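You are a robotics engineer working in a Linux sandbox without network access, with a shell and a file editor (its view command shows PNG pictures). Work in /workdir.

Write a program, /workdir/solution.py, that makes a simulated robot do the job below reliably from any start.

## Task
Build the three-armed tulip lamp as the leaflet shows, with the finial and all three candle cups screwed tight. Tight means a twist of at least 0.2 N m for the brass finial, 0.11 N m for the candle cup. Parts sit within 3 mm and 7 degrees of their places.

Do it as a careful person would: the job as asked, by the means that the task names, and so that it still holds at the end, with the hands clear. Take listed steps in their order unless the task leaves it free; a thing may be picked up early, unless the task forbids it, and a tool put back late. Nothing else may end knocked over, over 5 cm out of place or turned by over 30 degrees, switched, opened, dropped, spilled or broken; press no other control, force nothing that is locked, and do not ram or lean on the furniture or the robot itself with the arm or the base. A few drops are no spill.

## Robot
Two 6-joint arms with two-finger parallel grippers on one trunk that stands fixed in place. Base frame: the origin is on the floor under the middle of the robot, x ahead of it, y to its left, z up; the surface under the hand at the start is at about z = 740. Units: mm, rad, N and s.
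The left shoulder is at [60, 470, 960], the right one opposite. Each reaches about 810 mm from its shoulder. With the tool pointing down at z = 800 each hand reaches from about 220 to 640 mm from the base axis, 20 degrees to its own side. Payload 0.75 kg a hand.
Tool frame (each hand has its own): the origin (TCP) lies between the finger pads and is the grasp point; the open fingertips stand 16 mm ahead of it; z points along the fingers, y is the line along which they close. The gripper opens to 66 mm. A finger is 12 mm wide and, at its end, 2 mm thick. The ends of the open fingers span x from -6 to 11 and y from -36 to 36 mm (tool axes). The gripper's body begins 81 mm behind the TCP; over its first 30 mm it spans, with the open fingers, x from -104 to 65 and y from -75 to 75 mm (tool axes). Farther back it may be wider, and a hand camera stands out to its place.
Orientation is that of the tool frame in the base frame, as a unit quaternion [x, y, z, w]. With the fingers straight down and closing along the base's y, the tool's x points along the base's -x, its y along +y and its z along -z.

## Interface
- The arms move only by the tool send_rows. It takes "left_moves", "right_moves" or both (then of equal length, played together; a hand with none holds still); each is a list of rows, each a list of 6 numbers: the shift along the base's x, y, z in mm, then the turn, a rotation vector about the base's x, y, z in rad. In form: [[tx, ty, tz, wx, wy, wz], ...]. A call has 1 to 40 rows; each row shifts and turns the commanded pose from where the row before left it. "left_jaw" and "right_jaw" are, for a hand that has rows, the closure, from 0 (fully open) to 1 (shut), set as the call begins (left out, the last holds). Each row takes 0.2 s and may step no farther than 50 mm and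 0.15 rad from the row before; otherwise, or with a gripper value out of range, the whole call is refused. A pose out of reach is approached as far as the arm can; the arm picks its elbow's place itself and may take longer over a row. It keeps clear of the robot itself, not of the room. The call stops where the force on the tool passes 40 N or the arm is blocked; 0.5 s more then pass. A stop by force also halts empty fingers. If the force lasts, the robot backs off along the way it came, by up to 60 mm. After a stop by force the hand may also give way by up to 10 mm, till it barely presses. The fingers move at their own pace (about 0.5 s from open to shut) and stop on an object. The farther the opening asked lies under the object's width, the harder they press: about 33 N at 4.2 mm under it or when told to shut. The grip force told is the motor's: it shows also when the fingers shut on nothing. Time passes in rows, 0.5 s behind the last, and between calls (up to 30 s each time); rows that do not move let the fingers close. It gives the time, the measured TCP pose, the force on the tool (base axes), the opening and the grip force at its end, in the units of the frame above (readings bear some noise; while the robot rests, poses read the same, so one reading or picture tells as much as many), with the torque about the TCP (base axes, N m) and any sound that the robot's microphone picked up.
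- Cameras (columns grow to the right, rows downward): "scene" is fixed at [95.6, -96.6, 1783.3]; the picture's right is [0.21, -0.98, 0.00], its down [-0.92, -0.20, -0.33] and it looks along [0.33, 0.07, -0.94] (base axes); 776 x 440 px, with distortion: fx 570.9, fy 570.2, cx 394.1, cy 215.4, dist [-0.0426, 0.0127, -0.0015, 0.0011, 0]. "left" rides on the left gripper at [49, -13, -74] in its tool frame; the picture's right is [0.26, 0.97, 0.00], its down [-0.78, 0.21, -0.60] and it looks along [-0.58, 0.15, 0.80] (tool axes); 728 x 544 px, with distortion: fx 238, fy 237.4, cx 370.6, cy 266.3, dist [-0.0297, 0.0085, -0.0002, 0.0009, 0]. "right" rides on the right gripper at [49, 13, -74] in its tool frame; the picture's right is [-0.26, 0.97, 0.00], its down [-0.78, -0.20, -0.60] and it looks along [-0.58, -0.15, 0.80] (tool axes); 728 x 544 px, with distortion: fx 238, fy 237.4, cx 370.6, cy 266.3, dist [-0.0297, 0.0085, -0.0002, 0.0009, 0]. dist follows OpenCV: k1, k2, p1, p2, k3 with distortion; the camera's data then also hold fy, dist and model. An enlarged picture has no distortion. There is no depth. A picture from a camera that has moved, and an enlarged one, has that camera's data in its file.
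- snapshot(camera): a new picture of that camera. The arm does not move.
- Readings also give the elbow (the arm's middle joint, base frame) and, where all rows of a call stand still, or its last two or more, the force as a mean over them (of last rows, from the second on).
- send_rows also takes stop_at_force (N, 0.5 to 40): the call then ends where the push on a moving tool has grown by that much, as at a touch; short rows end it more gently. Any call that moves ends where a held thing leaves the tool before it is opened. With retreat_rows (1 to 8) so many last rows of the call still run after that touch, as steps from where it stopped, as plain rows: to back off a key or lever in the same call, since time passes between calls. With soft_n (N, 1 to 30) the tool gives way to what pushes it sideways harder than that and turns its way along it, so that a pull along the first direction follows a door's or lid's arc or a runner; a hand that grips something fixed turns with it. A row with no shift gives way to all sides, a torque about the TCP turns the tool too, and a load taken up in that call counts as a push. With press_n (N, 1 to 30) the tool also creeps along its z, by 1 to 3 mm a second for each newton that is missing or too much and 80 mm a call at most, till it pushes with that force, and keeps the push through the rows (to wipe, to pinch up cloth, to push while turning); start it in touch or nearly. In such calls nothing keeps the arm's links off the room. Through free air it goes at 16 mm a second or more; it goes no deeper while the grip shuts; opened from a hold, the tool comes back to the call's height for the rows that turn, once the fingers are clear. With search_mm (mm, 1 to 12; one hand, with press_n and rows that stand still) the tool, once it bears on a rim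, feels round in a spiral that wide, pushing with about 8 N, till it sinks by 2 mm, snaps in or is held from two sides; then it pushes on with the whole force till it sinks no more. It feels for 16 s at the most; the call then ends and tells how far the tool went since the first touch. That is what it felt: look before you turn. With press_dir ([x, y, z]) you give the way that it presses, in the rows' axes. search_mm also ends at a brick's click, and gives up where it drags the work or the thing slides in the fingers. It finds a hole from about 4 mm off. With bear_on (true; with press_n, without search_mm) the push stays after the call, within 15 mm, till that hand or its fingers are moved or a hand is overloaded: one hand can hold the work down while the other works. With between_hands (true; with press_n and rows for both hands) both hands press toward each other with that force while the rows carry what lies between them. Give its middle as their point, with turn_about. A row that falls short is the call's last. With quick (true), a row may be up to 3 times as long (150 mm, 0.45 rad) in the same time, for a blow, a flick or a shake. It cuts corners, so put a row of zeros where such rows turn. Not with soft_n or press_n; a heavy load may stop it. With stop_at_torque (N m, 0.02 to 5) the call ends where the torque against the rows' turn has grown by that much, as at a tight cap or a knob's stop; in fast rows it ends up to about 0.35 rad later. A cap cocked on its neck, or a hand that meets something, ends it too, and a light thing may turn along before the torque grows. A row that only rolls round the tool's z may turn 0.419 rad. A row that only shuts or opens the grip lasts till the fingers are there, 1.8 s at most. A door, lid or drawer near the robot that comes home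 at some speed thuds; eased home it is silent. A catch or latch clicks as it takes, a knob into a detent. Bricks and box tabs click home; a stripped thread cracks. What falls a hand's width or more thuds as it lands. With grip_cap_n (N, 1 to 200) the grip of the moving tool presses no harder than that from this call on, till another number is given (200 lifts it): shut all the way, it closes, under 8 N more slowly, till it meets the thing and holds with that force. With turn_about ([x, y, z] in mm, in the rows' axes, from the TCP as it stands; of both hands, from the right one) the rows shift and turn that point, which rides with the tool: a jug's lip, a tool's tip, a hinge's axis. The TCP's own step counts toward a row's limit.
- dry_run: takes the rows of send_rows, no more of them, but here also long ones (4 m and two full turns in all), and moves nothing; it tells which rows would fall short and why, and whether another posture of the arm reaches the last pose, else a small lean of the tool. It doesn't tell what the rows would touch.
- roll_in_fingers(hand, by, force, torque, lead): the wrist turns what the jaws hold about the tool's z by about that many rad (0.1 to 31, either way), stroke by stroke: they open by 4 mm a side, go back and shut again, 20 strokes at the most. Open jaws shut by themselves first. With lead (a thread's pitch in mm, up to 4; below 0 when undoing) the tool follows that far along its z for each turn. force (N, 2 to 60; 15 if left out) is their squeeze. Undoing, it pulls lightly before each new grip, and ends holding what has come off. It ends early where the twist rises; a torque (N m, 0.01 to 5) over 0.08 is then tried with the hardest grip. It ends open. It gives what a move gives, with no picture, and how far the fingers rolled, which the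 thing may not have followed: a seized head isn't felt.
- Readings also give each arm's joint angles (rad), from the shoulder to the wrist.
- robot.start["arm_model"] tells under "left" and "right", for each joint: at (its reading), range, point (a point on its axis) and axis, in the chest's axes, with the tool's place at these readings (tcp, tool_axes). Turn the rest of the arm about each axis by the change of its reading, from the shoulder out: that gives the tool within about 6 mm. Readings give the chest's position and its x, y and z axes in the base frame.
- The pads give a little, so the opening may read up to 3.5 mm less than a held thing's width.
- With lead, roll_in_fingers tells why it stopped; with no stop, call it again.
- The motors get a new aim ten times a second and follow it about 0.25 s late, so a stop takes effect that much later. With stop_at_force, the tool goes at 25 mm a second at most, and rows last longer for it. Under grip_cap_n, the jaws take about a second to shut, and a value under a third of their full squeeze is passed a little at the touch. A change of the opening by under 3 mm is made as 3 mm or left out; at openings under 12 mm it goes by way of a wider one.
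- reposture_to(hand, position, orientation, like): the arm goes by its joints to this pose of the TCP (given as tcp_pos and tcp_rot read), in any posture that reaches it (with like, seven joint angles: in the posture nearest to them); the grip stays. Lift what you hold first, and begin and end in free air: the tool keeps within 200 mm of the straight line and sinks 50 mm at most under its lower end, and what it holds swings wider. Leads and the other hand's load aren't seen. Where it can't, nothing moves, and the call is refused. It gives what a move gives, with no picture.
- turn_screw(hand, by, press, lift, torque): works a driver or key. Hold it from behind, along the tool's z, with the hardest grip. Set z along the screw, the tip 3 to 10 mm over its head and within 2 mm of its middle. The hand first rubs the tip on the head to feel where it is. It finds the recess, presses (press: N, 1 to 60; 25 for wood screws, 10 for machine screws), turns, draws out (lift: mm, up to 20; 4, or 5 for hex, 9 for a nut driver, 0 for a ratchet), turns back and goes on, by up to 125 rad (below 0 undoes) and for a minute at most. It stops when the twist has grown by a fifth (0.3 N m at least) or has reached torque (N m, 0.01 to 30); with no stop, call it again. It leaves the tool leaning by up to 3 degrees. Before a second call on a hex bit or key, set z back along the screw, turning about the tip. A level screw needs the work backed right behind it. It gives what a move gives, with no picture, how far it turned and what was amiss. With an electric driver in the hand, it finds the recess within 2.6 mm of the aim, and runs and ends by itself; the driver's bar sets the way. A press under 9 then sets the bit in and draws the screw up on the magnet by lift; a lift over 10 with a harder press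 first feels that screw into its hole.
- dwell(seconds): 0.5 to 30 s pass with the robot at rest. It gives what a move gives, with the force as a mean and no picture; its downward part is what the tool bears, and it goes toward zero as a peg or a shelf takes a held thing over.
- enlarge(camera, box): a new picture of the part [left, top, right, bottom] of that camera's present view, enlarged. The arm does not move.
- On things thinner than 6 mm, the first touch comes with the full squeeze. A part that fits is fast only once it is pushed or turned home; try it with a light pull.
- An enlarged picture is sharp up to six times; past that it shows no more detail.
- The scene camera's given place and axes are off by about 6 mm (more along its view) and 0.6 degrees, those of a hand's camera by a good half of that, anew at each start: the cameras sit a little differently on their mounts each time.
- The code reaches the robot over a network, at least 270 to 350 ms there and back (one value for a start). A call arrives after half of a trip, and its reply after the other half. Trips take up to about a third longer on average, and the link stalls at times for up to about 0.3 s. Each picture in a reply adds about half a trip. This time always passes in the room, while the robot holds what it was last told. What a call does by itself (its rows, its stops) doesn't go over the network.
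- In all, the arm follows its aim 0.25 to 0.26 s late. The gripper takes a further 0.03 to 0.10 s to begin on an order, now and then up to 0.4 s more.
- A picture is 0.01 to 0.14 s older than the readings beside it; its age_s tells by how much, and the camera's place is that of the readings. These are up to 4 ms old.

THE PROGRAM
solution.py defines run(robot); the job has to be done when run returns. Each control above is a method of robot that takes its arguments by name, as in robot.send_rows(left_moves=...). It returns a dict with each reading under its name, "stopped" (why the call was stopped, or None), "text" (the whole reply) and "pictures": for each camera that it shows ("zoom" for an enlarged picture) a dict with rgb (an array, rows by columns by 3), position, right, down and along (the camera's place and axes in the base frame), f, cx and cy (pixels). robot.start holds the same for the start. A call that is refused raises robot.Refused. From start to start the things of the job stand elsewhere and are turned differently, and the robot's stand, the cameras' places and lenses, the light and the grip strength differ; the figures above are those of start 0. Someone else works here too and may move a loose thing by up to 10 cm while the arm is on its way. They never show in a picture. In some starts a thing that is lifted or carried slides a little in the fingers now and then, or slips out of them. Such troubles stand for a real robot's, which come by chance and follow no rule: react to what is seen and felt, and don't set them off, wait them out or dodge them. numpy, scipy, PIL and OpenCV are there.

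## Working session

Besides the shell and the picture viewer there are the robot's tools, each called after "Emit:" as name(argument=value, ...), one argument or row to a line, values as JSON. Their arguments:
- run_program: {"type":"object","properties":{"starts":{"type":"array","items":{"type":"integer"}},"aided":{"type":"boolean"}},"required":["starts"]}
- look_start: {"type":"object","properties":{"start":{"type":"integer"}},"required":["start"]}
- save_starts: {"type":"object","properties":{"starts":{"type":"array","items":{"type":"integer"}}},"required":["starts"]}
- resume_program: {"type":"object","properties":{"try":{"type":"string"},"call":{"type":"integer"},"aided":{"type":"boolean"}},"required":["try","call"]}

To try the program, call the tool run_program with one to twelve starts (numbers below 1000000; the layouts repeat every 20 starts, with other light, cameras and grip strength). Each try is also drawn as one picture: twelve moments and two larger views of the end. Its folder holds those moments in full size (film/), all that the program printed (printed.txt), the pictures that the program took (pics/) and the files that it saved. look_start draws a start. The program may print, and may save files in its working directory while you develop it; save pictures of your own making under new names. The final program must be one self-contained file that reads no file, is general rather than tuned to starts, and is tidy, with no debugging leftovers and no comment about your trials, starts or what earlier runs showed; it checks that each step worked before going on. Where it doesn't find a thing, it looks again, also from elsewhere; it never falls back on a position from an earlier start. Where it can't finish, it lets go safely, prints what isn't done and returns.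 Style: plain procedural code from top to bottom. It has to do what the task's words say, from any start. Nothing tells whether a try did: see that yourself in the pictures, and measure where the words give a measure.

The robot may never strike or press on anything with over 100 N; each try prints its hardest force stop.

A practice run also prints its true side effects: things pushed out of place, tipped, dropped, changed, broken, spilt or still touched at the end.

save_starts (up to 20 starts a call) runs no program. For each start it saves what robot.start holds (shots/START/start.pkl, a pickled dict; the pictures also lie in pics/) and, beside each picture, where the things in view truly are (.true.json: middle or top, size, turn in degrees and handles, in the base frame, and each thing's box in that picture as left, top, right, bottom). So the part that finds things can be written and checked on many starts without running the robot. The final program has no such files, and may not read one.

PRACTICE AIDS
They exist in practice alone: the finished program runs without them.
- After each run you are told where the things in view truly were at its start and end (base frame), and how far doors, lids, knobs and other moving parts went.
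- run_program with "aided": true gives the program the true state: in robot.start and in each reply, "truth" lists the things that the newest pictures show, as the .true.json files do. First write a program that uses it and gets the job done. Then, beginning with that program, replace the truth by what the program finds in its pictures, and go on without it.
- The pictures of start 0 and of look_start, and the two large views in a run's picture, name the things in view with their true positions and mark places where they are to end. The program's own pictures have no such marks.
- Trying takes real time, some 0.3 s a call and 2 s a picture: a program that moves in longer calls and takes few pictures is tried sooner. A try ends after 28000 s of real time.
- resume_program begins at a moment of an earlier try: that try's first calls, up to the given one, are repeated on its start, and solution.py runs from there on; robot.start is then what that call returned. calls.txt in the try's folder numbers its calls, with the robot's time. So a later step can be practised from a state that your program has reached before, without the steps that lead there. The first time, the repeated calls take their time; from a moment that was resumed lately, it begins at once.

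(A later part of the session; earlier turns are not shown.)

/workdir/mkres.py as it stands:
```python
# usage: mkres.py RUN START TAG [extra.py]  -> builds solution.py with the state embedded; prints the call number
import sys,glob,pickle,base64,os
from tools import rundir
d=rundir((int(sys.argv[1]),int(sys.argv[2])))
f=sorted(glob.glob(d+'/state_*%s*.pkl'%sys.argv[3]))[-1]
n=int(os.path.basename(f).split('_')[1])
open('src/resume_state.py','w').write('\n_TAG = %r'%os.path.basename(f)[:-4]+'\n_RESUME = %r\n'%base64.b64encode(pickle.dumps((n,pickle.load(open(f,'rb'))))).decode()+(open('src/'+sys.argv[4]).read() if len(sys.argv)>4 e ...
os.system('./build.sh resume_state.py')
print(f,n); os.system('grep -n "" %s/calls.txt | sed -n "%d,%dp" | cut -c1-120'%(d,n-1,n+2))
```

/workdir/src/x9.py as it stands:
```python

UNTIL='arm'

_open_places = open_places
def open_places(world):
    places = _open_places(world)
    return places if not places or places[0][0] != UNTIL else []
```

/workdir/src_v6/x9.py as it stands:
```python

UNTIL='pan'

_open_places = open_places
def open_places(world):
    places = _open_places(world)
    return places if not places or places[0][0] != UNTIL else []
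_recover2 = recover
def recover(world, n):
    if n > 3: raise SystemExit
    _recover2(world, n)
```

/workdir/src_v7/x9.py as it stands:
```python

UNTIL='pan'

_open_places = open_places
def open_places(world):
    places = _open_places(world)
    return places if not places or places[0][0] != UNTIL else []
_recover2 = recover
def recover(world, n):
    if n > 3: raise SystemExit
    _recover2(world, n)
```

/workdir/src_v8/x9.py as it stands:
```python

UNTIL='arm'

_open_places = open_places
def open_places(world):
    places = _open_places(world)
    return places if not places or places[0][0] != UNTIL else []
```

```bash
cd /workdir && ls runs/040_start58/ | grep state | tr '\n' ' '; grep -E "TROUBLE|BUILT" runs/040_start58/dev.txt | cut -c1-160 | head -30; sed -n 1,140p src/z_dev.py
```

```text
state_0082_survey.pkl state_0109_done_foot.pkl state_0131_lifted_bead.pkl state_0157_in_bead0.pkl state_0163_done_bead0.pkl state_0184_lifted_hub.pkl state_0206_in_hub0.pkl state_0213_done_hub0.pkl state_0236_lifted_finial.pkl state_0250_in_finial0.pkl state_0370_done_finial0.pkl state_0398_lifted_arm.pkl state_0422_in_arm0.pkl state_0429_done_arm0.pkl state_0450_lifted_arm.pkl state_0469_in_arm1.pkl state_0475_done_arm1.pkl state_0496_lifted_arm.pkl state_0527_in_arm2.pkl state_0534_done_arm2.pkl state_0549_recover1.pkl state_0585_lifted_pan.pkl state_0586_recover2.pkl state_0588_recover3.pkl state_0589_recover4.pkl state_0590_recover5.pkl state_0591_recover6.pkl [162 394s] BUILT bead 0 True True (0.40 -0.43 0.06)(0 0 -2878)
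[212 492s] BUILT hub 0 True True (0.22 -0.41 -0.01)(-2 -0 -2105)
[367 799s] BUILT finial 0 True True (0.01 -0.02 0.61)(1 1 3141)
[428 922s] BUILT arm 0 True True (0.17 0.21 0.03)(-3 7 3)
[474 1012s] BUILT arm 1 True True (0.01 -0.11 -0.03)(4 9 -4)
[533 1126s] BUILT arm 2 True True (0.09 0.33 0.02)(3 0 4)
[549 1162s] TROUBLE the fingers have not closed on the pan
[561 1188s] BUILT arm 0 True True (0.35 0.15 0.09)(-6 6 1)
[563 1195s] BUILT arm 1 True True (0.20 0.02 -0.01)(4 5 0)
[566 1202s] BUILT arm 2 True True (0.12 0.23 0.04)(1 0 1)
[586 1235s] TROUBLE the left hand finds no clear way to [ 239. -126.  925.]
[588 1242s] TROUBLE the left hand finds no clear way to [381.  95. 804.]
[589 1248s] TROUBLE the left hand finds no clear way to [381.  95. 804.]
[590 1254s] TROUBLE the left hand finds no clear way to [381.  95. 804.]
[591 1259s] TROUBLE the left hand finds no clear way to [381.  95. 804.]
[606 1306s] TROUBLE the pan does not come to rest
[617 1328s] TROUBLE the pan does not come to rest
[628 1350s] TROUBLE the pan does not come to rest
[639 1373s] TROUBLE the pan does not come to rest


# ================================================================ development only
import pickle as _pk, time as _tm, os as _os, traceback as _tb
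_D = dict(n=0, t=0.0, shots=0, log=None, sheet=[])
def _p(*a):
    if _D['log'] is None: _D['log'] = open('dev.txt', 'w')
    print('[%d %.0fs]' % (_D['n'], _D['t']), *a, file=_D['log'], flush=True)
def _f(v, n=1): return '(' + ' '.join('%.*f' % (n, x) for x in np.ravel(v)) + ')'
def _s(v): return _f(v[:3], 2) + _f(np.array(v[3:]) * 1000, 0)
def _truth(truth):
    known = _D.setdefault('truth', [])
    for t in truth:
        same = [k for k in known if k['name'] == t['name'] and not k.get('used')]
        k = min(same, key=lambda k: np.linalg.norm(np.subtract(k['centre'], t['centre'])), default=None)
        if k is None or np.linalg.norm(np.subtract(k['centre'], t['centre'])) > 2.5 or abs(k['tilt'] - t['tilt']) > 2 or ('foot' in t['name'] and abs(k['yaw'] - t['yaw']) > 1.5):
            if k is not None or _D['n'] > 60: _p('      TRUTH', t['name'], _f(t['centre'], 0), 'yaw', t['yaw'], 'tilt', t['tilt'])
            if k is not None and ('foot' in t['name'] or np.linalg.norm(np.subtract(k['centre'], t['centre'])) < 40): known.remove(k)
            known.append(dict(t))
class _Log:
    def __init__(s, robot):
        s._r = robot; s.start = robot.start; s.Refused = robot.Refused; s.f = open('log.pkl', 'wb')
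    def __getattr__(s, name):
        fn = getattr(s._r, name)
        def call(**kw):
            _D['n'] += 1
            r = fn(**kw); _D['t'] = r.get('t', _D['t'])
            if name in ('snapshot', 'enlarge'): _D['pics'] = _D.get('pics', 0) + 1
            _pk.dump((_D['n'], name, kw, {k: v for k, v in r.items() if k != 'pictures'}), s.f); s.f.flush()
            if r.get('truth'): _truth(r['truth'])
            odd = [k for k in r if ' ' in k and 'allow a turn' not in k and 'joint' not in k and 'chest' not in k and 'mean force' not in k and 'stops so far' not in k]
            if name == 'dry_run': _p('   dry', r['text'][:10], r['text'][25:100])
            elif r.get('stopped') and 'torque grew' not in r['stopped']: _p('REPLY', r['stopped'][:75])
            elif odd and name != 'enlarge' and not r.get('stopped'): _p('REPLY', str({k[:20]: r[k] for k in odd})[:130])
            return r
        return call
def _overlay(view, items, T, others, label):
    im = np.clip(view['image'][..., ::-1], 0, 255).astype(np.uint8)
    d = drawn(view, items, T, others)
    _D['shots'] += 1
    if not d: return
    uv = np.vstack([project(view, carry(T, X)) for _, X, _, _ in d])
    lo = np.maximum(uv.min(0) - 20, 0).astype(int); hi = np.minimum(uv.max(0) + 20, view['size']).astype(int)
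    k = 400 / (hi - lo).max(); im = cv2.resize(im[lo[1]:hi[1], lo[0]:hi[0]], None, fx=k, fy=k, interpolation=cv2.INTER_CUBIC)
    for m, X, N, outer in d:
        uv = project(view, carry(T, X)); o, s = edges_across(view, m, uv, unit((N @ T[:3, :3].T)[:, :2]), outer, 3)
        for p, g in zip(uv, (s * np.exp(-0.5 * (o / 1.2) ** 2)).max(1)):
            cv2.circle(im, tuple(int(x) for x in np.rint(((p - lo + 0.5) * k - 0.5) * 16)), 15, (255, 0, 0) if g > 0.2 else (0, 0, 255), -1, cv2.LINE_AA, 4)
    out = np.zeros((400, 400, 3), np.uint8); im = im[::-1, ::-1][:400, :400]; out[:im.shape[0], :im.shape[1]] = im
    cv2.putText(out, label, (2, 13), 0, 0.45, (0, 255, 255), 1)
    _os.makedirs('fits', exist_ok=True)
    cv2.imwrite('fits/%04d_%s.jpg' % (_D['shots'], '_'.join(label.split()[:2])), out)
_view_of = view_of
def view_of(picture, gains):
    return dict(_view_of(picture, gains), index=_D.get('pics', 0), gains=gains)
_scenery = scenery
def scenery(world, hand, tool=None, without=None):
    _D['scene'] = (dict(things=[t if t is not without else dict(t, state='rack') for t in world['things'] if t is not without or t['state'] == 'loose' and in_rack(t)]),
                   dict(hand, robot=None, held=None if hand['held'] is without else hand['held']))
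    return _scenery(world, hand, tool, without)
_best_fit = best_fit
def best_fit(view, items, middle, expected, doubt, others):
    r = _best_fit(view, items, middle, expected, doubt, others)
    kind = next((k for k in PARTS if PARTS[k]['items'] is items), '?')
    import sys
    who = sys._getframe(1).f_code.co_name
    if who == 'match': who = sys._getframe(2).f_code.co_name
    if who.startswith('observe'): who = sys._getframe(3).f_code.co_name
    label = '%d %s %s z%.1f sh%.2f n%d su%.1f' % (_D['n'], kind, who, view['f'] / 238, r['share'], r['count'], r['surprise'])
    _p('   fit#%d' % (_D['shots'] + 1), label, _s(r['step']))
    _overlay(view, items, r['pose'], others, label)
    if 'ff' not in _D: _D['ff'] = open('fits.pkl', 'wb')
    _pk.dump(dict(no=_D['shots'], label=label, kind=kind, who=who, index=view['index'], gains=view['gains'], expected=expected, doubt=doubt, scene=_D['scene'], result=r), _D['ff']); _D['ff'].flush()
    return r
_follow = follow
def follow(hand, path, free=True, rest=1):
    _follow(hand, path, free, rest)
    T = tool_pose(hand, path[-1])
    _p('  move', hand['side'][0], len(path), 'free' if free else 'touch', _f(T[:3, 3]), 'miss', _s(step_between(tool_pose(hand), T)), 'F', _f(hand.get('force', [0]), 0))
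_take_reading = take_reading
def take_reading(hand, reply):
    _take_reading(hand, reply); hand['force'] = reply[hand['side'] + '_ft_force']
def report(world):
    for hand in world['hands'].values():
        _p(hand['side'], 'error', _f(hand['error'][:6] * 1000, 0), _f(hand['error'][6:9]), _s(hand['error'][9:]), 'friction', _f(hand['friction'], 2), 'mount', _s(difference(hand['told_mount'], hand['mount'])))
    for t in world['things']:
        _p(t['kind'], t['state'], _f(middle_of(t)), 'z %.1f yaw %.0f lean %.1f' % (t['pose'][2, 3], np.degrees(yaw_of(t['pose'])), np.degrees(lean_of(t['pose']))))
    print('missing', {k: missing(world, k) for k in PARTS if missing(world, k)}, 't', _D['t'], 'calls', _D['n'], 'cpu', round(_tm.process_time()))
def _save(world, tag):
    w = dict(world, hands={s: dict(h, robot=None) for s, h in world['hands'].items()})
    _pk.dump(w, open('state_%04d_%s.pkl' % (_D['n'], tag), 'wb'))
def _wrap(name, after=None, before=None):
    fn = globals()[name]
    def w(*a, **k):
        b = before(*a, **k) if before else None
        r = fn(*a, **k)
        if after: after(r, b, *a, **k)
        return r
    globals()[name] = w
class Trouble(Exception):
    def __init__(s, text): super().__init__(text); _p('TROUBLE', text)
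_wrap('lower', lambda r, b, *a: _D.update(reached=r))
_wrap('press_in', lambda r, b, world, hand, branch, T: _p('REACHED', hand['held']['kind'], branch, '%.1f' % _D['reached'], r, _s(difference(seat_of(world, hand['held']['kind'], branch), tool_pose(hand) @ hand['held']['pose']))))
_wrap('roll', lambda r, b, hand, *a, **k: _D.setdefault('felt', []).append(hand['twist'] - 0.035) or _D.update(rolled=hand['q'][5] - b), lambda hand, *a, **k: hand['q'][5])
_wrap('wring', lambda r, b, hand, *a: _p('TIGHTEN', '%.2f' % r, _f(_D['felt'][:-1], 2), 'turned %.3f w %.1f' % (hand['q'][5] - b, hand['width'])), lambda hand, *a: _D.update(felt=[]) or hand['q'][5])
_wrap('stroke', lambda r, b, world, hand, thing, slowly: _p('STROKE', thing['kind'], r, '%.2f' % _D['rolled'], 'twist %.2f' % hand['twist'], _f(off_seat(world, thing['kind'], thing['branch'], thing['pose']))))
_wrap('inspect', lambda r, b, world, hand, thing, *a: _p('BUILT', thing['kind'], thing['branch'], r, thing.get('sound'), _s(difference(seat_of(world, thing['kind'], thing['branch']), thing['pose']))))
_wrap('leave_on_lamp', lambda r, b, world, hand, branch: _save(world, 'in_%s%d' % (r['kind'], branch)))
_wrap('mount', lambda r, b, world, kind, branch: _save(world, 'done_%s%d' % (kind, branch)))
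_wrap('lift', lambda r, b, world, hand: _save(world, 'lifted_%s' % hand['held']['kind']))
_wrap('place_foot', lambda r, b, world: _save(world, 'done_foot'))
_wrap('take_stock', lambda r, b, world: (_save(world, 'survey'), report(world), _p('SITE', _f(world['site'], 2), 'leaflet', [_f(P[P[:, 2] < 741][[0, -1], :2], 0) for P in world['leaflet']])))
_wrap('recover', None, lambda world, n: _save(world, 'recover%d' % n))
_wrap('withdraw', lambda r, b, world: report(world))
_wrap('choose_grip', lambda r, b, world, hand, thing, *a: _p('GRIP', hand['side'], thing['kind'], _f(middle_of(thing), 0), 'lean %.0f' % np.degrees(lean_of(thing['pose'])), r and ('cost %.1f tool lean %.0f' % (r['cost'], 180 - np.degrees(lean_of(thing['pose'] @ r['pose'])))), 'cpu %.1f' % (_tm.process_time() - b)), lambda *a: _tm.process_time())
_wrap('way_out', lambda r, b, hand, thing, grip, *a: _p('SHIFT drag', hand['side'], grip['width'], _f((thing['pose'] @ grip['pose'])[:3, 2:].T), r))
_wrap('shift_lamp', None, lambda world: _p('SHIFT', _f(astray(world))))
_wrap('align_hub', lambda r, b, world, *a: abs(b - yaw_of(built(world, 'hub')['pose'])) > 0.01 and _p('SHIFT hub', '%.0f %.0f' % (np.degrees(b), np.degrees(yaw_of(built(world, 'hub')['pose'])))), lambda world, *a: yaw_of(built(world, 'hub')['pose']))
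_wrap('put_down', lambda r, b, *a: _p('PUT', r['kind'], _f(middle_of(r), 0), 'lean %.0f' % np.degrees(lean_of(r['pose']))))
_wrap('confirm', lambda t, b, world, *a: t and world['site'] and _p('FOUND', t['kind'], _f(middle_of(t), 0), 'lean %.0f' % np.degrees(lean_of(t['pose'])), 'axis', _f(t['pose'][:3, 2], 2)))
def _resumed(world):
    if 'recover' in _TAG:
        try: recover(world, int(_TAG[-1]))
        except Trouble: pass
    build(world); withdraw(world)
_run = run
def run(robot):
    try:
        if robot.start['t'] > 1:
            import base64
            _D['n'], world = _pk.loads(base64.b64decode(_RESUME)); r = _Log(robot)
            for h in world['hands'].values(): h['robot'] = r
            world.setdefault('leaflet', [])
            for h in world['hands'].values():
                if h['grip']: h['grip'].setdefault('least', 0.94 * h['grip']['width'] - 3.5)
            _resumed(world)
        else:
            _run(_Log(robot))
    except (Exception, SystemExit):
        _p(_tb.format_exc()); print(_tb.format_exc()[-700:])
```

```bash
cd /workdir && echo "
UNTIL='cup'

_open_places = open_places
def open_places(world):
    places = _open_places(world)
    return places if not places or places[0][0] != UNTIL else []" > src/x10.py && python3 mkres.py 40 58 recover1 x10.py
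```

```text
2385 solution.py
548:548 1158.7 s send_rows
549:549 1161.8 s send_rows
550:550 1163.2 s send_rows
551:551 1164.5 s send_rows
/workdir/runs/040_start58/state_0549_recover1.pkl 549
```

Emit:
resume_program(
  try="040_start58",
  call=549,
)

```text
start 58: the program ran to its end; ended at 1512 s after 162 calls; force stops 0; side effects: none; picture: runs/041_start58/film.png
truly, at the start (base frame, mm): lamp foot middle [438.0, -73.0, 806.0], turned -114.0 degrees; turquoise bead middle [232.0, -253.0, 754.0], turned -67.0 degrees; lamp hub middle [316.0, -390.0, 756.0], turned -110.0 degrees; lamp arm middle [260.0, 165.0, 782.0], turned -90.0 degrees; drip pan middle [434.0, 70.0, 746.0], turned -99.0 degrees; short candle middle [530.0, 240.0, 780.0], turned -90.0 degrees; tulip shade middle [506.0, -253.0, 790.0], turned -70.0 degrees; lamp arm middle [315.0, 165.0, 782.0], turned -90.0 degrees; drip pan middle [462.0, 188.0, 746.0], turned -106.0 degrees; short candle middle [530.0, 180.0, 780.0], turned -90.0 degrees; tulip shade middle [566.0, -355.0, 790.0], turned -83.0 degrees; lamp arm middle [370.0, 165.0, 782.0], turned -90.0 degrees; drip pan middle [427.0, 272.0, 746.0], turned -70.0 degrees; short candle middle [530.0, 120.0, 780.0], turned -90.0 degrees; tulip shade middle [548.0, -485.0, 790.0], turned -57.0 degrees; brass finial middle [217.0, -373.0, 764.0], turned -92.0 degrees
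truly, at the end (base frame, mm): lamp foot middle [276.0, -46.0, 806.0], turned -136.0 degrees; turquoise bead middle [276.0, -47.0, 814.0], turned 142.0 degrees; lamp hub middle [272.0, -43.0, 844.0], turned 41.0 degrees; lamp arm middle [257.0, -103.0, 854.0], turned -109.0 degrees; drip pan middle [245.0, -138.0, 874.0], turned -17.0 degrees; short candle middle [530.0, 240.0, 780.0], turned -90.0 degrees; tulip shade middle [506.0, -253.0, 790.0], turned -70.0 degrees; lamp arm middle [334.0, -35.0, 854.0], turned 11.0 degrees; drip pan middle [370.0, -29.0, 874.0], turned -124.0 degrees; short candle middle [530.0, 180.0, 780.0], turned -90.0 degrees; tulip shade middle [566.0, -355.0, 790.0], turned -83.0 degrees; lamp arm middle [237.0, -2.0, 854.0], turned 131.0 degrees; drip pan middle [214.0, 24.0, 874.0], turned 13.0 degrees; short candle middle [530.0, 120.0, 780.0], turned -90.0 degrees; tulip shade middle [548.0, -485.0, 790.0], turned -57.0 degrees; brass finial middle [276.0, -46.0, 884.0], turned 78.0 degrees
missing {} t 1512.3 calls 711 cpu 57
```

```bash
cd /workdir; grep -E "TROUBLE|BUILT|REACHED|GRIP|PUT|REPLY" runs/041_start58/dev.txt | cut -c1-150 | head -40; cp -r src src_v9; python3 mkres.py 36 43 in_finial0 x9.py; grep TIGHTEN runs/036_start43/dev.txt | cut -c1-220
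```

```text
[561 1191s] BUILT arm 0 True True (0.37 0.15 0.10)(-6 6 1)
[563 1198s] BUILT arm 1 True True (0.16 0.02 -0.00)(4 5 0)
[566 1206s] BUILT arm 2 True True (0.10 0.22 0.03)(1 -1 1)
[567 1206s] GRIP left pan (383 -9 746) lean 0 cost 3.5 tool lean 40 cpu 2.5
[606 1292s] REACHED pan 0 -0.7 True (1.27 0.92 -1.16)(19 8 -2882)
[613 1302s] BUILT pan 0 True True (0.49 0.00 0.05)(-1 -0 -2882)
[615 1302s] GRIP left pan (462 194 746) lean 0 cost 0.9 tool lean 10 cpu 3.6
[645 1371s] REACHED pan 1 -1.4 True (0.92 -1.94 -1.67)(-7 2 -525)
[651 1380s] BUILT pan 1 True True (0.14 -0.46 0.07)(0 1 -525)
[653 1380s] GRIP left pan (427 278 746) lean 0 cost 0.0 tool lean 0 cpu 3.3
[690 1464s] REACHED pan 2 -2.0 True (0.11 1.81 -2.08)(1 8 -782)
[697 1473s] BUILT pan 2 True True (-0.46 0.11 0.09)(-1 1 -782)
[703 1486s] BUILT arm 0 True True (0.37 0.09 0.15)(-6 10 1)
[705 1493s] BUILT arm 1 True True (0.16 0.05 0.02)(5 7 -0)
[708 1501s] BUILT arm 2 True True (0.06 0.10 0.08)(1 1 2)
2385 solution.py
281:281 559.5 s enlarge
282:282 561.4 s send_rows
283:283 562.6 s send_rows
284:284 565.2 s send_rows
/workdir/runs/036_start43/state_0282_in_finial0.pkl 282
[411 806s] TIGHTEN True (0.19 0.17 0.18 0.23 0.20 0.27 0.29 0.18 0.09 0.26 0.20 0.24 0.24 0.21 0.17 0.24 0.18 0.20 0.21 0.22 0.24 0.17 0.22 0.10 0.20 0.17 0.14 0.17 0.17 0.20) turned 0.864
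[834 1614s] TIGHTEN True (0.07 0.12 0.07 0.08 0.05 0.09 0.14 0.12 0.14 0.20 0.21) turned 0.288
[962 1870s] TIGHTEN True (0.11 0.16 0.16 0.13 0.11 0.04 0.07 0.05 0.05 0.08 0.19 0.19 0.21) turned 0.365
[1089 2120s] TIGHTEN True (0.01 0.06 0.05 0.07 0.01 0.05 0.02 0.12 0.15 0.14 0.16 0.18 0.19 0.23) turned 0.407
```

View /workdir/runs/041_start58/film.png

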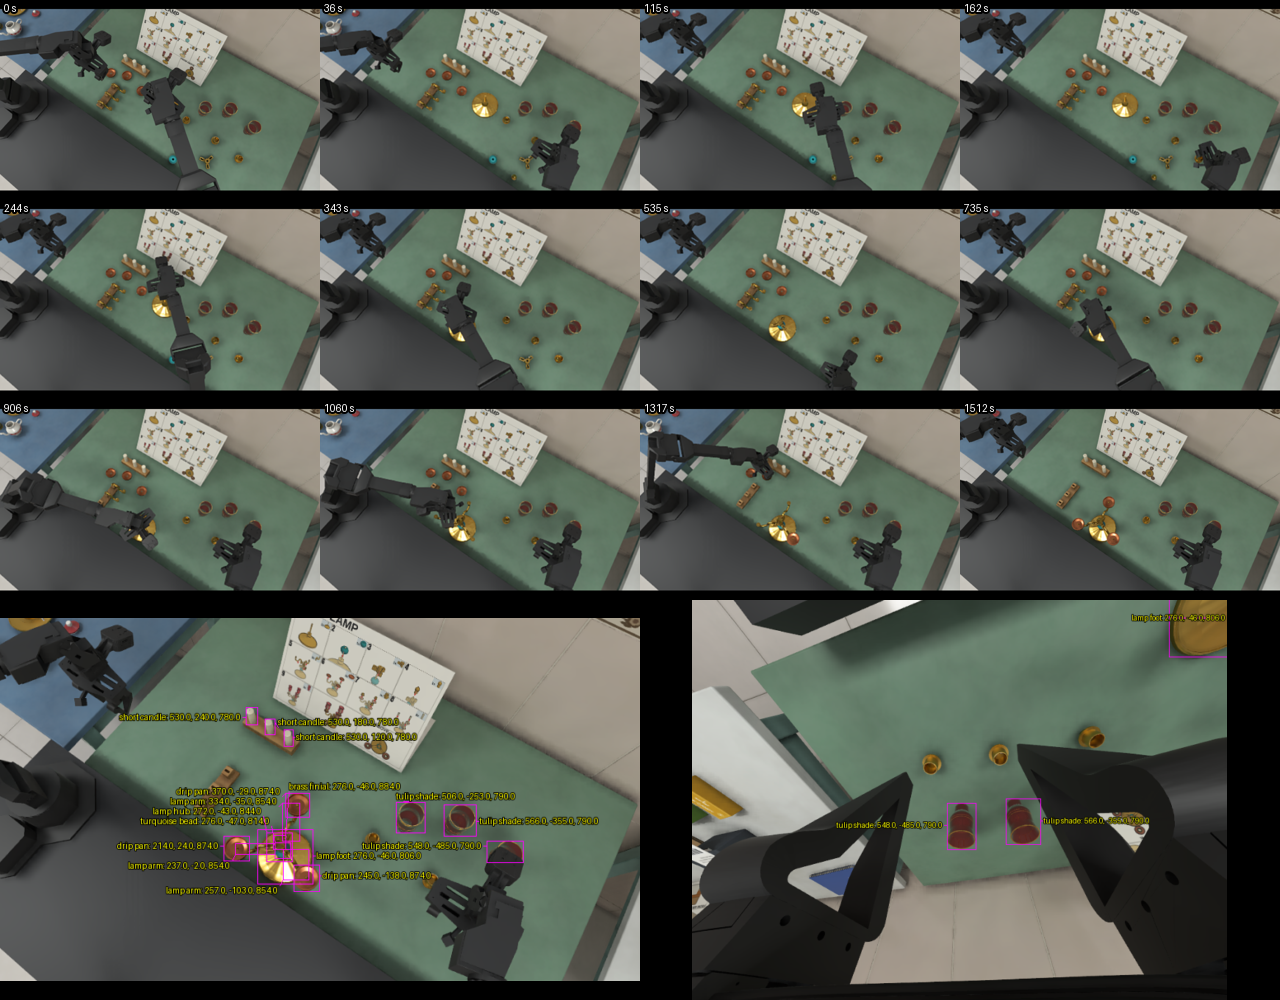

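Emit:
resume_program(
  try="036_start43",
  call=282,
)

```text
start 43: the program ran to its end; ended at 854 s after 153 calls; force stops 0; side effects: none; picture: runs/042_start43/film.png
truly, at the start (base frame, mm): lamp foot middle [381.0, -58.0, 806.0], turned -75.0 degrees; turquoise bead middle [233.0, -209.0, 754.0], turned -115.0 degrees; lamp hub middle [260.0, -403.0, 756.0], turned -77.0 degrees; lamp arm middle [210.0, 165.0, 782.0], turned -90.0 degrees; drip pan middle [413.0, 111.0, 746.0], turned -85.0 degrees; short candle middle [480.0, 240.0, 780.0], turned -90.0 degrees; tulip shade middle [524.0, -257.0, 790.0], turned -114.0 degrees; lamp arm middle [265.0, 165.0, 782.0], turned -90.0 degrees; drip pan middle [414.0, 196.0, 746.0], turned -97.0 degrees; short candle middle [480.0, 180.0, 780.0], turned -90.0 degrees; tulip shade middle [557.0, -366.0, 790.0], turned -60.0 degrees; lamp arm middle [320.0, 165.0, 782.0], turned -90.0 degrees; drip pan middle [356.0, 311.0, 746.0], turned -97.0 degrees; short candle middle [480.0, 120.0, 780.0], turned -90.0 degrees; tulip shade middle [441.0, -461.0, 790.0], turned -90.0 degrees; brass finial middle [211.0, -473.0, 764.0], turned -98.0 degrees
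truly, at the end (base frame, mm): lamp foot middle [268.0, -34.0, 806.0], turned -89.0 degrees; turquoise bead middle [268.0, -33.0, 814.0], turned 166.0 degrees; lamp hub middle [274.0, -32.0, 844.0], turned -80.0 degrees; lamp arm middle [210.0, 165.0, 782.0], turned -90.0 degrees; drip pan middle [413.0, 111.0, 746.0], turned -85.0 degrees; short candle middle [480.0, 240.0, 780.0], turned -90.0 degrees; tulip shade middle [524.0, -257.0, 790.0], turned -114.0 degrees; lamp arm middle [265.0, 165.0, 782.0], turned -90.0 degrees; drip pan middle [414.0, 196.0, 746.0], turned -97.0 degrees; short candle middle [480.0, 180.0, 780.0], turned -90.0 degrees; tulip shade middle [557.0, -366.0, 790.0], turned -60.0 degrees; lamp arm middle [320.0, 165.0, 782.0], turned -90.0 degrees; drip pan middle [356.0, 311.0, 746.0], turned -97.0 degrees; short candle middle [480.0, 120.0, 780.0], turned -90.0 degrees; tulip shade middle [441.0, -461.0, 790.0], turned -90.0 degrees; brass finial middle [268.0, -34.0, 884.0], turned 100.0 degrees
missing {} t 853.5 calls 435 cpu 14
```

```bash
cd /workdir; grep -E "TROUBLE|BUILT|TIGHTEN|STROKE|REPLY" runs/042_start43/dev.txt | cut -c1-230 | head -40; grep -h TIGHTEN runs/040_start5*/dev.txt | awk '{print $2,$4, $(NF-3),$(NF-2),$(NF-1),$NF, NF}' | head -50; sed -n 1,233p src/e_arm.py
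```

```text
[293 587s] STROKE finial True 5.39 twist -0.01 (0.1 6.4)
[304 611s] STROKE finial True 5.38 twist 0.07 (0.1 5.6)
[315 634s] STROKE finial True 5.38 twist 0.06 (0.1 4.6)
[326 658s] STROKE finial True 5.37 twist 0.10 (0.1 3.7)
[337 682s] STROKE finial True 5.39 twist 0.04 (0.1 2.7)
[348 705s] STROKE finial True 5.38 twist 0.01 (0.1 1.7)
[359 728s] STROKE finial True 5.38 twist 0.13 (0.1 0.7)
[370 748s] STROKE finial False 0.18 twist -0.21 (0.1 0.6)
[407 804s] TIGHTEN 0.26 (0.06 0.18 0.21 0.23 0.21 0.19 0.24 0.28 0.24 0.21 0.21 0.24 0.18 0.16 0.21 0.20 0.19 0.23 0.27 0.19 0.20 0.23 0.20 0.18) turned 0.700 w 23.9
[422 828s] TIGHTEN 0.35 (0.27 0.38 0.32) turned 0.041 w 22.6
[428 835s] BUILT finial 0 True True (-0.17 0.07 0.27)(-0 -0 -2881)
1317s] True turned 0.804 w 19.8 37
2074s] True turned 0.062 w 26.7 11
2324s] True turned 0.168 w 26.7 16
2553s] True turned 0.235 w 26.4 17
692s] True turned 0.220 w 22.4 17
1523s] True turned 0.312 w 26.4 19
1780s] True turned 0.402 w 26.2 22
2025s] True turned 0.121 w 26.8 13
812s] True turned 0.274 w 21.8 21
1650s] True turned 0.347 w 26.3 22
1857s] True turned 0.146 w 26.3 14
2105s] True turned 0.169 w 27.0 15
819s] True turned 0.843 w 19.6 37
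1583s] True turned 0.227 w 26.3 17
1832s] True turned 0.190 w 26.3 16
2080s] True turned 0.309 w 26.3 19
804s] True turned 0.698 w 20.3 33
1744s] True turned 0.094 w 26.5 12
1996s] True turned 0.350 w 26.1 22
2219s] True turned 0.316 w 26.1 19
850s] True turned 0.245 w 22.4 17
1738s] True turned 0.235 w 26.7 17
1997s] True turned 0.389 w 26.1 23
2227s] True turned 0.333 w 26.3 22
718s] True turned 0.876 w 19.6 38
1484s] True turned 0.270 w 26.4 18
1831s] True turned 0.189 w 26.2 16
2061s] True turned 0.314 w 26.2 20
882s] True turned 0.396 w 21.1 23
1735s] True turned 0.153 w 26.6 14
1982s] True turned 0.160 w 26.8 14
2219s] True turned 0.082 w 26.4 13
792s] True turned 0.490 w 20.6 25
692s] True turned 0.247 w 22.4 19
1488s] True turned 0.345 w 26.4 22
1814s] True turned 0.115 w 26.8 13
2164s] True turned 0.274 w 26.8 18


# ---------------------------------------------------------------- moving the arms
# Joint vectors q are readings. A hand's error model turns them into the true pose of its tool:
# six joint offsets, a shift of the whole arm, and a small remainder that changes with the posture.

JOINTS = [0, 1, 3, 4, 5, 6]
SCALE = np.array([1, 1, 1, 200, 200, 200.0])


class Trouble(Exception):
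    """A step did not work."""


def new_hand(robot, side, slot):
    model, chest = robot.start['arm_model'][side], np.round(robot.start['chest position'])
    rest = pose(model['tcp'] + chest, Rotation.from_matrix(np.transpose(model['tool_axes'])).as_matrix())
    picture = robot.start['pictures'][side]
    gains = colour_balance(picture['rgb'])
    view = view_of(picture, gains)
    told_mount = inv(rest) @ view['told']
    hand = dict(robot=robot, side=side, slot=slot, rest=rest, at=np.array(model['at'])[JOINTS],
                points=np.array(model['point'])[JOINTS] + chest, axes=unit(np.array(model['axis'])[JOINTS]),
                limits=np.array(model['range'])[JOINTS], error=np.zeros(15), command=rest, way=np.zeros(6),
                friction=np.ones(6), lag_doubt=np.tile(np.diag([0.003 ** 2, 0.2 ** 2]), (6, 1, 1)),
                gains=gains, lens={key: view[key] for key in ('f', 'centre', 'size')},
                told_mount=told_mount, mount=told_mount, held=None, grip=None)
    take_reading(hand, robot.start)
    hand['seen_at'] = hand['q']
    return hand


def forward(hand, q):
    """The tool's pose at these joint angles, and its step for each joint."""
    R, p, axes, points = np.eye(3), np.zeros(3), [], []
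    for axis, point, angle in zip(hand['axes'], hand['points'], q - hand['at']):
        axes.append(R @ axis)
        points.append(R @ point + p)
        R = R @ turn(axis * angle)
        p = points[-1] - R @ point
    T = pose(p, R) @ hand['rest']
    return T, np.vstack([np.cross(axes, T[:3, 3] - points).T, np.transpose(axes)])


def inverse(hand, T, q):
    """The joint angles near q that come closest to the pose T, and by how much they miss it."""
    for _ in range(25):
        at, J = forward(hand, q)
        miss, J = step_between(at, T) * SCALE, J * SCALE[:, None]
        if np.linalg.norm(miss) < 0.01:
            break
        step = np.linalg.solve(J.T @ J + (1 + 3 * np.linalg.norm(miss)) * np.eye(6), J.T @ miss)
        q = q + step * min(1, 0.4 / abs(step).max())
    return q, np.linalg.norm(miss)


def tool_pose(hand, q=None):
    T = forward(hand, (hand['q'] if q is None else q) + hand['error'][:6])[0]
    return nudged(pose(hand['error'][6:9]) @ T, hand['error'][9:])


def joints_for(hand, T, near=None):
    """The readings at which the tool truly has the pose T; None if the arm can't go there with ease."""
    offsets, shift, rest = np.split(hand['error'], [6, 9])
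    goal = pose(-shift) @ T @ inv(nudged(pose(), rest))
    wrist = carry(goal, (0, 0, -200)) - hand['points'][1]
    if np.linalg.norm(wrist) > 600:
        return None
    if near is None:
        bearing, sense = np.arctan2(wrist[1], wrist[0]), hand['axes'][0, 2]
        near = np.array([sense * bearing, 0.1, 1.3, 0, 1.5, sense * wrap(bearing - yaw_of(T) + np.pi)])
    q, miss = inverse(hand, goal, near + offsets)
    q = q - offsets
    inside = (q > hand['limits'][:, 0] + 0.04).all() and (q < hand['limits'][:, 1] - 0.04).all()
    return q if miss < 0.1 and inside and q[2] > 0.45 and q[4] > 0.25 else None


def take_reading(hand, reply):
    side = hand['side']
    read = pose(reply[side + '_tcp_pos'], Rotation.from_quat(reply[side + '_tcp_rot']).as_matrix())
    angles = np.array(reply[side + '_joint angles'])[JOINTS]
    at, J = forward(hand, angles)
    weight = np.repeat([1 / 0.1, 1 / 0.0007], 3)
    A, b = np.vstack([J * weight[:, None], np.eye(6) / 0.0006]), np.r_[step_between(at, read) * weight, np.zeros(6)]
    hand['q'] = angles + np.linalg.lstsq(A, b, rcond=None)[0]
    hand['width'] = reply[side + '_grip_width']
    hand['load'] = reply[side + '_ft_force'][2]
    hand['twist'] = -read[:3, 2] @ reply[side + '_wrist_torque']


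def sag_and_band(hand, q):
    """A moving joint trails its command by the sag plus or minus the band of its friction."""
    T, J = forward(hand, q)
    arm = (lever(T[:3, 3], carry(T, (0, 0, -150))) @ J)[2, 1] / 500
    return np.array([0, 6.5 + 32 * arm, -6.5, 0, 0, 0]) / 1000, np.array([3, 5.7 + 16 * abs(arm), 6.7, 2.3, 3.3, 3]) / 1000


def lead(hand, q, way):
    sag, band = sag_and_band(hand, q)
    return sag + way * band * hand['friction']


def rows_to(hand, goal):
    """Rows that take the command to the goal; they are rounded as the robot rounds them."""
    step = step_between(hand['command'], goal)
    count = int(max(np.linalg.norm(step[:3]) / 48, np.linalg.norm(step[3:]) / 0.145)) + 1
    row = np.r_[(step[:3] / count).round(1), (step[3:] / count).round(4)]
    for _ in range(count):
        hand['command'] = moved(hand['command'], row)
    return [row.tolist()] * count


def forget_command(hand):
    """After a stop the command lies wherever the robot left it; it is found again while moving."""
    hand['command'], hand['way'] = forward(hand, hand['q'])[0], np.zeros(6)
    hand['lag_doubt'][:, 0, 0] += 0.02 ** 2


def send(hand, rows, **options):
    """Plays the rows; tells whether they ran to their end."""
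    for k in range(0, len(rows), 40):
        reply = hand['robot'].send_rows(**{hand['side'] + '_moves': rows[k:k + 40]}, **options)
        take_reading(hand, reply)
        if reply['stopped'] or any('out of reach' in key for key in reply):
            forget_command(hand)
            if hand['held'] and 'left the tool' in (reply['stopped'] or ''):
                raise Trouble(f"the {hand['held']['kind']} has slipped out of the fingers")
            return False
    return True


def learn_lag(hand, goal, travel):
    """Shares what each joint fell short by between a shift of its command and its friction."""
    band, shift = sag_and_band(hand, goal)[1], np.zeros(6)
    for j in np.flatnonzero(abs(hand['way']) == 1):
        doubt, h = hand['lag_doubt'][j], np.array([1, hand['way'][j] * band[j]])
        doubt += np.diag([0.0004 ** 2 + min(0.01 * travel, 0.004) ** 2, 0.01 ** 2])
        short, expected = goal[j] - hand['q'][j], h @ doubt @ h + 0.0005 ** 2
        gain = doubt @ h / max(expected, abs(short) * np.sqrt(expected) / 3)
        shift[j], more = gain * short
        hand['friction'][j] = np.clip(hand['friction'][j] + more, 0.3, 2.5)
        doubt -= np.outer(gain, h @ doubt)
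    hand['command'] = moved(hand['command'], -forward(hand, goal)[1] @ shift)


def follow(hand, path, free=True, rest=1):
    """Leads the joints along a path of joint vectors, one a row. In free air it learns their lag.
    Friction alone can stop a stretched arm for a moment, so it tries again from where it stands."""
    for _ in range(3):
        rows, before, start = [], hand['q'], hand['q']
        for q in path:
            hand['way'] = np.where(abs(q - before) > 2e-4, np.sign(q - before), hand['way'] if rows else 0)
            rows += rows_to(hand, forward(hand, q + lead(hand, q, hand['way']))[0])
            before = q
        if send(hand, rows + [[0.0] * 6] * rest):
            if free:
                learn_lag(hand, before, abs(before - start).max())
            return
        path = path[np.argmin(np.linalg.norm(np.array(path) - hand['q'], axis=1)):]
        path = [q for a, b in zip([hand['q']] + path, path) for q in ((a + b) / 2, b)]
    raise Trouble(f"the {hand['side']} hand is blocked")


def straight(hand, q, T, end, pace):
    """Joint vectors from q to end, which is the pose T, along which the tool goes straight by pace mm a row."""
    A = tool_pose(hand, q)
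    count = int(max(1.4 * np.linalg.norm(T[:3, 3] - A[:3, 3]) / pace, 280 * abs(end - q).max() / pace, 18 * abs(end - q)[:3].max() ** 0.5)) + 1
    path = []
    for t in np.arange(1, count) / count:
        t = t * t * (3 - 2 * t)
        guess = q + t * (end - q)
        at = pose(A[:3, 3] + t * (T[:3, 3] - A[:3, 3]), tool_pose(hand, guess)[:3, :3])
        exact = joints_for(hand, at, guess)
        path.append(guess if exact is None else exact)
    return path + [end]


def miss_of(hand, T, point=(0, 0, 0)):
    """How far a point that rides with the tool is from where it would be at the pose T."""
    return carry(T, point) - carry(tool_pose(hand), point)


def move(hand, T, pace=20.0, free=True):
    """Moves the tool straight to the true pose T nearby; slow moves wait for the arm to come to rest."""
    end = joints_for(hand, T, hand['q'])
    if end is None:
        raise Trouble(f"the {hand['side']} hand can't reach {T[:3, 3].round()}")
    follow(hand, straight(hand, hand['q'], T, end, pace), free, 4 if pace < 6 else 1)


def relax(hand, sink=0.0):
    """Takes the strain off the joints, so that the tool stays put, or bears down a little, when it is shaken."""
    hand['way'] = np.zeros(6)
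    send(hand, rows_to(hand, raised(forward(hand, hand['q'] + lead(hand, hand['q'], 0))[0], -sink)) + [[0.0] * 6] * 2)


def close_in(hand, T, within, point=(0, 0, 0)):
    """Comes down to the pose T until a point of the tool ends that near to the line over its place.
    The soft joints are most precise in even steps that all go the same way."""
    for attempt in range(5):
        if attempt:
            move(hand, raised(T, 17), 8)
        for height in (16, 10, 5, 0):
            if -miss_of(hand, T)[2] > height + 2.5:
                move(hand, raised(T, height), 5)
        if np.linalg.norm(miss_of(hand, T, point)[:2]) < within * (1 + 0.25 * attempt):
            return
    if np.linalg.norm(miss_of(hand, T, point)) > 4:
        raise Trouble(f"the {hand['side']} hand does not get to {T[:3, 3].round()}")


def permitted(hand, T):
    """Whether the robot lets the tool come down to the pose T, which may be too near to its own body."""
    low = joints_for(hand, T)
    high = None if low is None else within_reach(hand, raised(T, 60), low)[1]
    if high is None:
        return False
    path = [hand['command']] + [forward(hand, q)[0] for q in (*np.linspace(hand['q'], high, 4)[1:], low + lead(hand, low, np.sign(low - high)))]
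    reply = hand['robot'].dry_run(**{hand['side'] + '_moves': [step_between(A, B).tolist() for A, B in zip(path, path[1:])]})
    return not any('fall short' in key and '4' in value.split('(')[0] for key, value in reply.items())


def roll(hand, angle, rest=1, pace=0.4, **options):
    """Turns the tool about its own axis, clockwise from above; tells whether it turned all the way."""
    count = int(abs(angle) / pace) + 1
    row = np.r_[0, 0, 0, (hand['command'][:3, 2] * angle / count).round(4)]
    for _ in range(count):
        hand['command'] = moved(hand['command'], row)
    return send(hand, [row.tolist()] * count + [[0.0] * 6] * rest, **options)


def set_jaw(hand, width, squeeze=200):
    send(hand, [[0.0] * 6], grip_cap_n=squeeze, **{hand['side'] + '_jaw': float(np.clip(1 - width / 66, 0, 1))})
```

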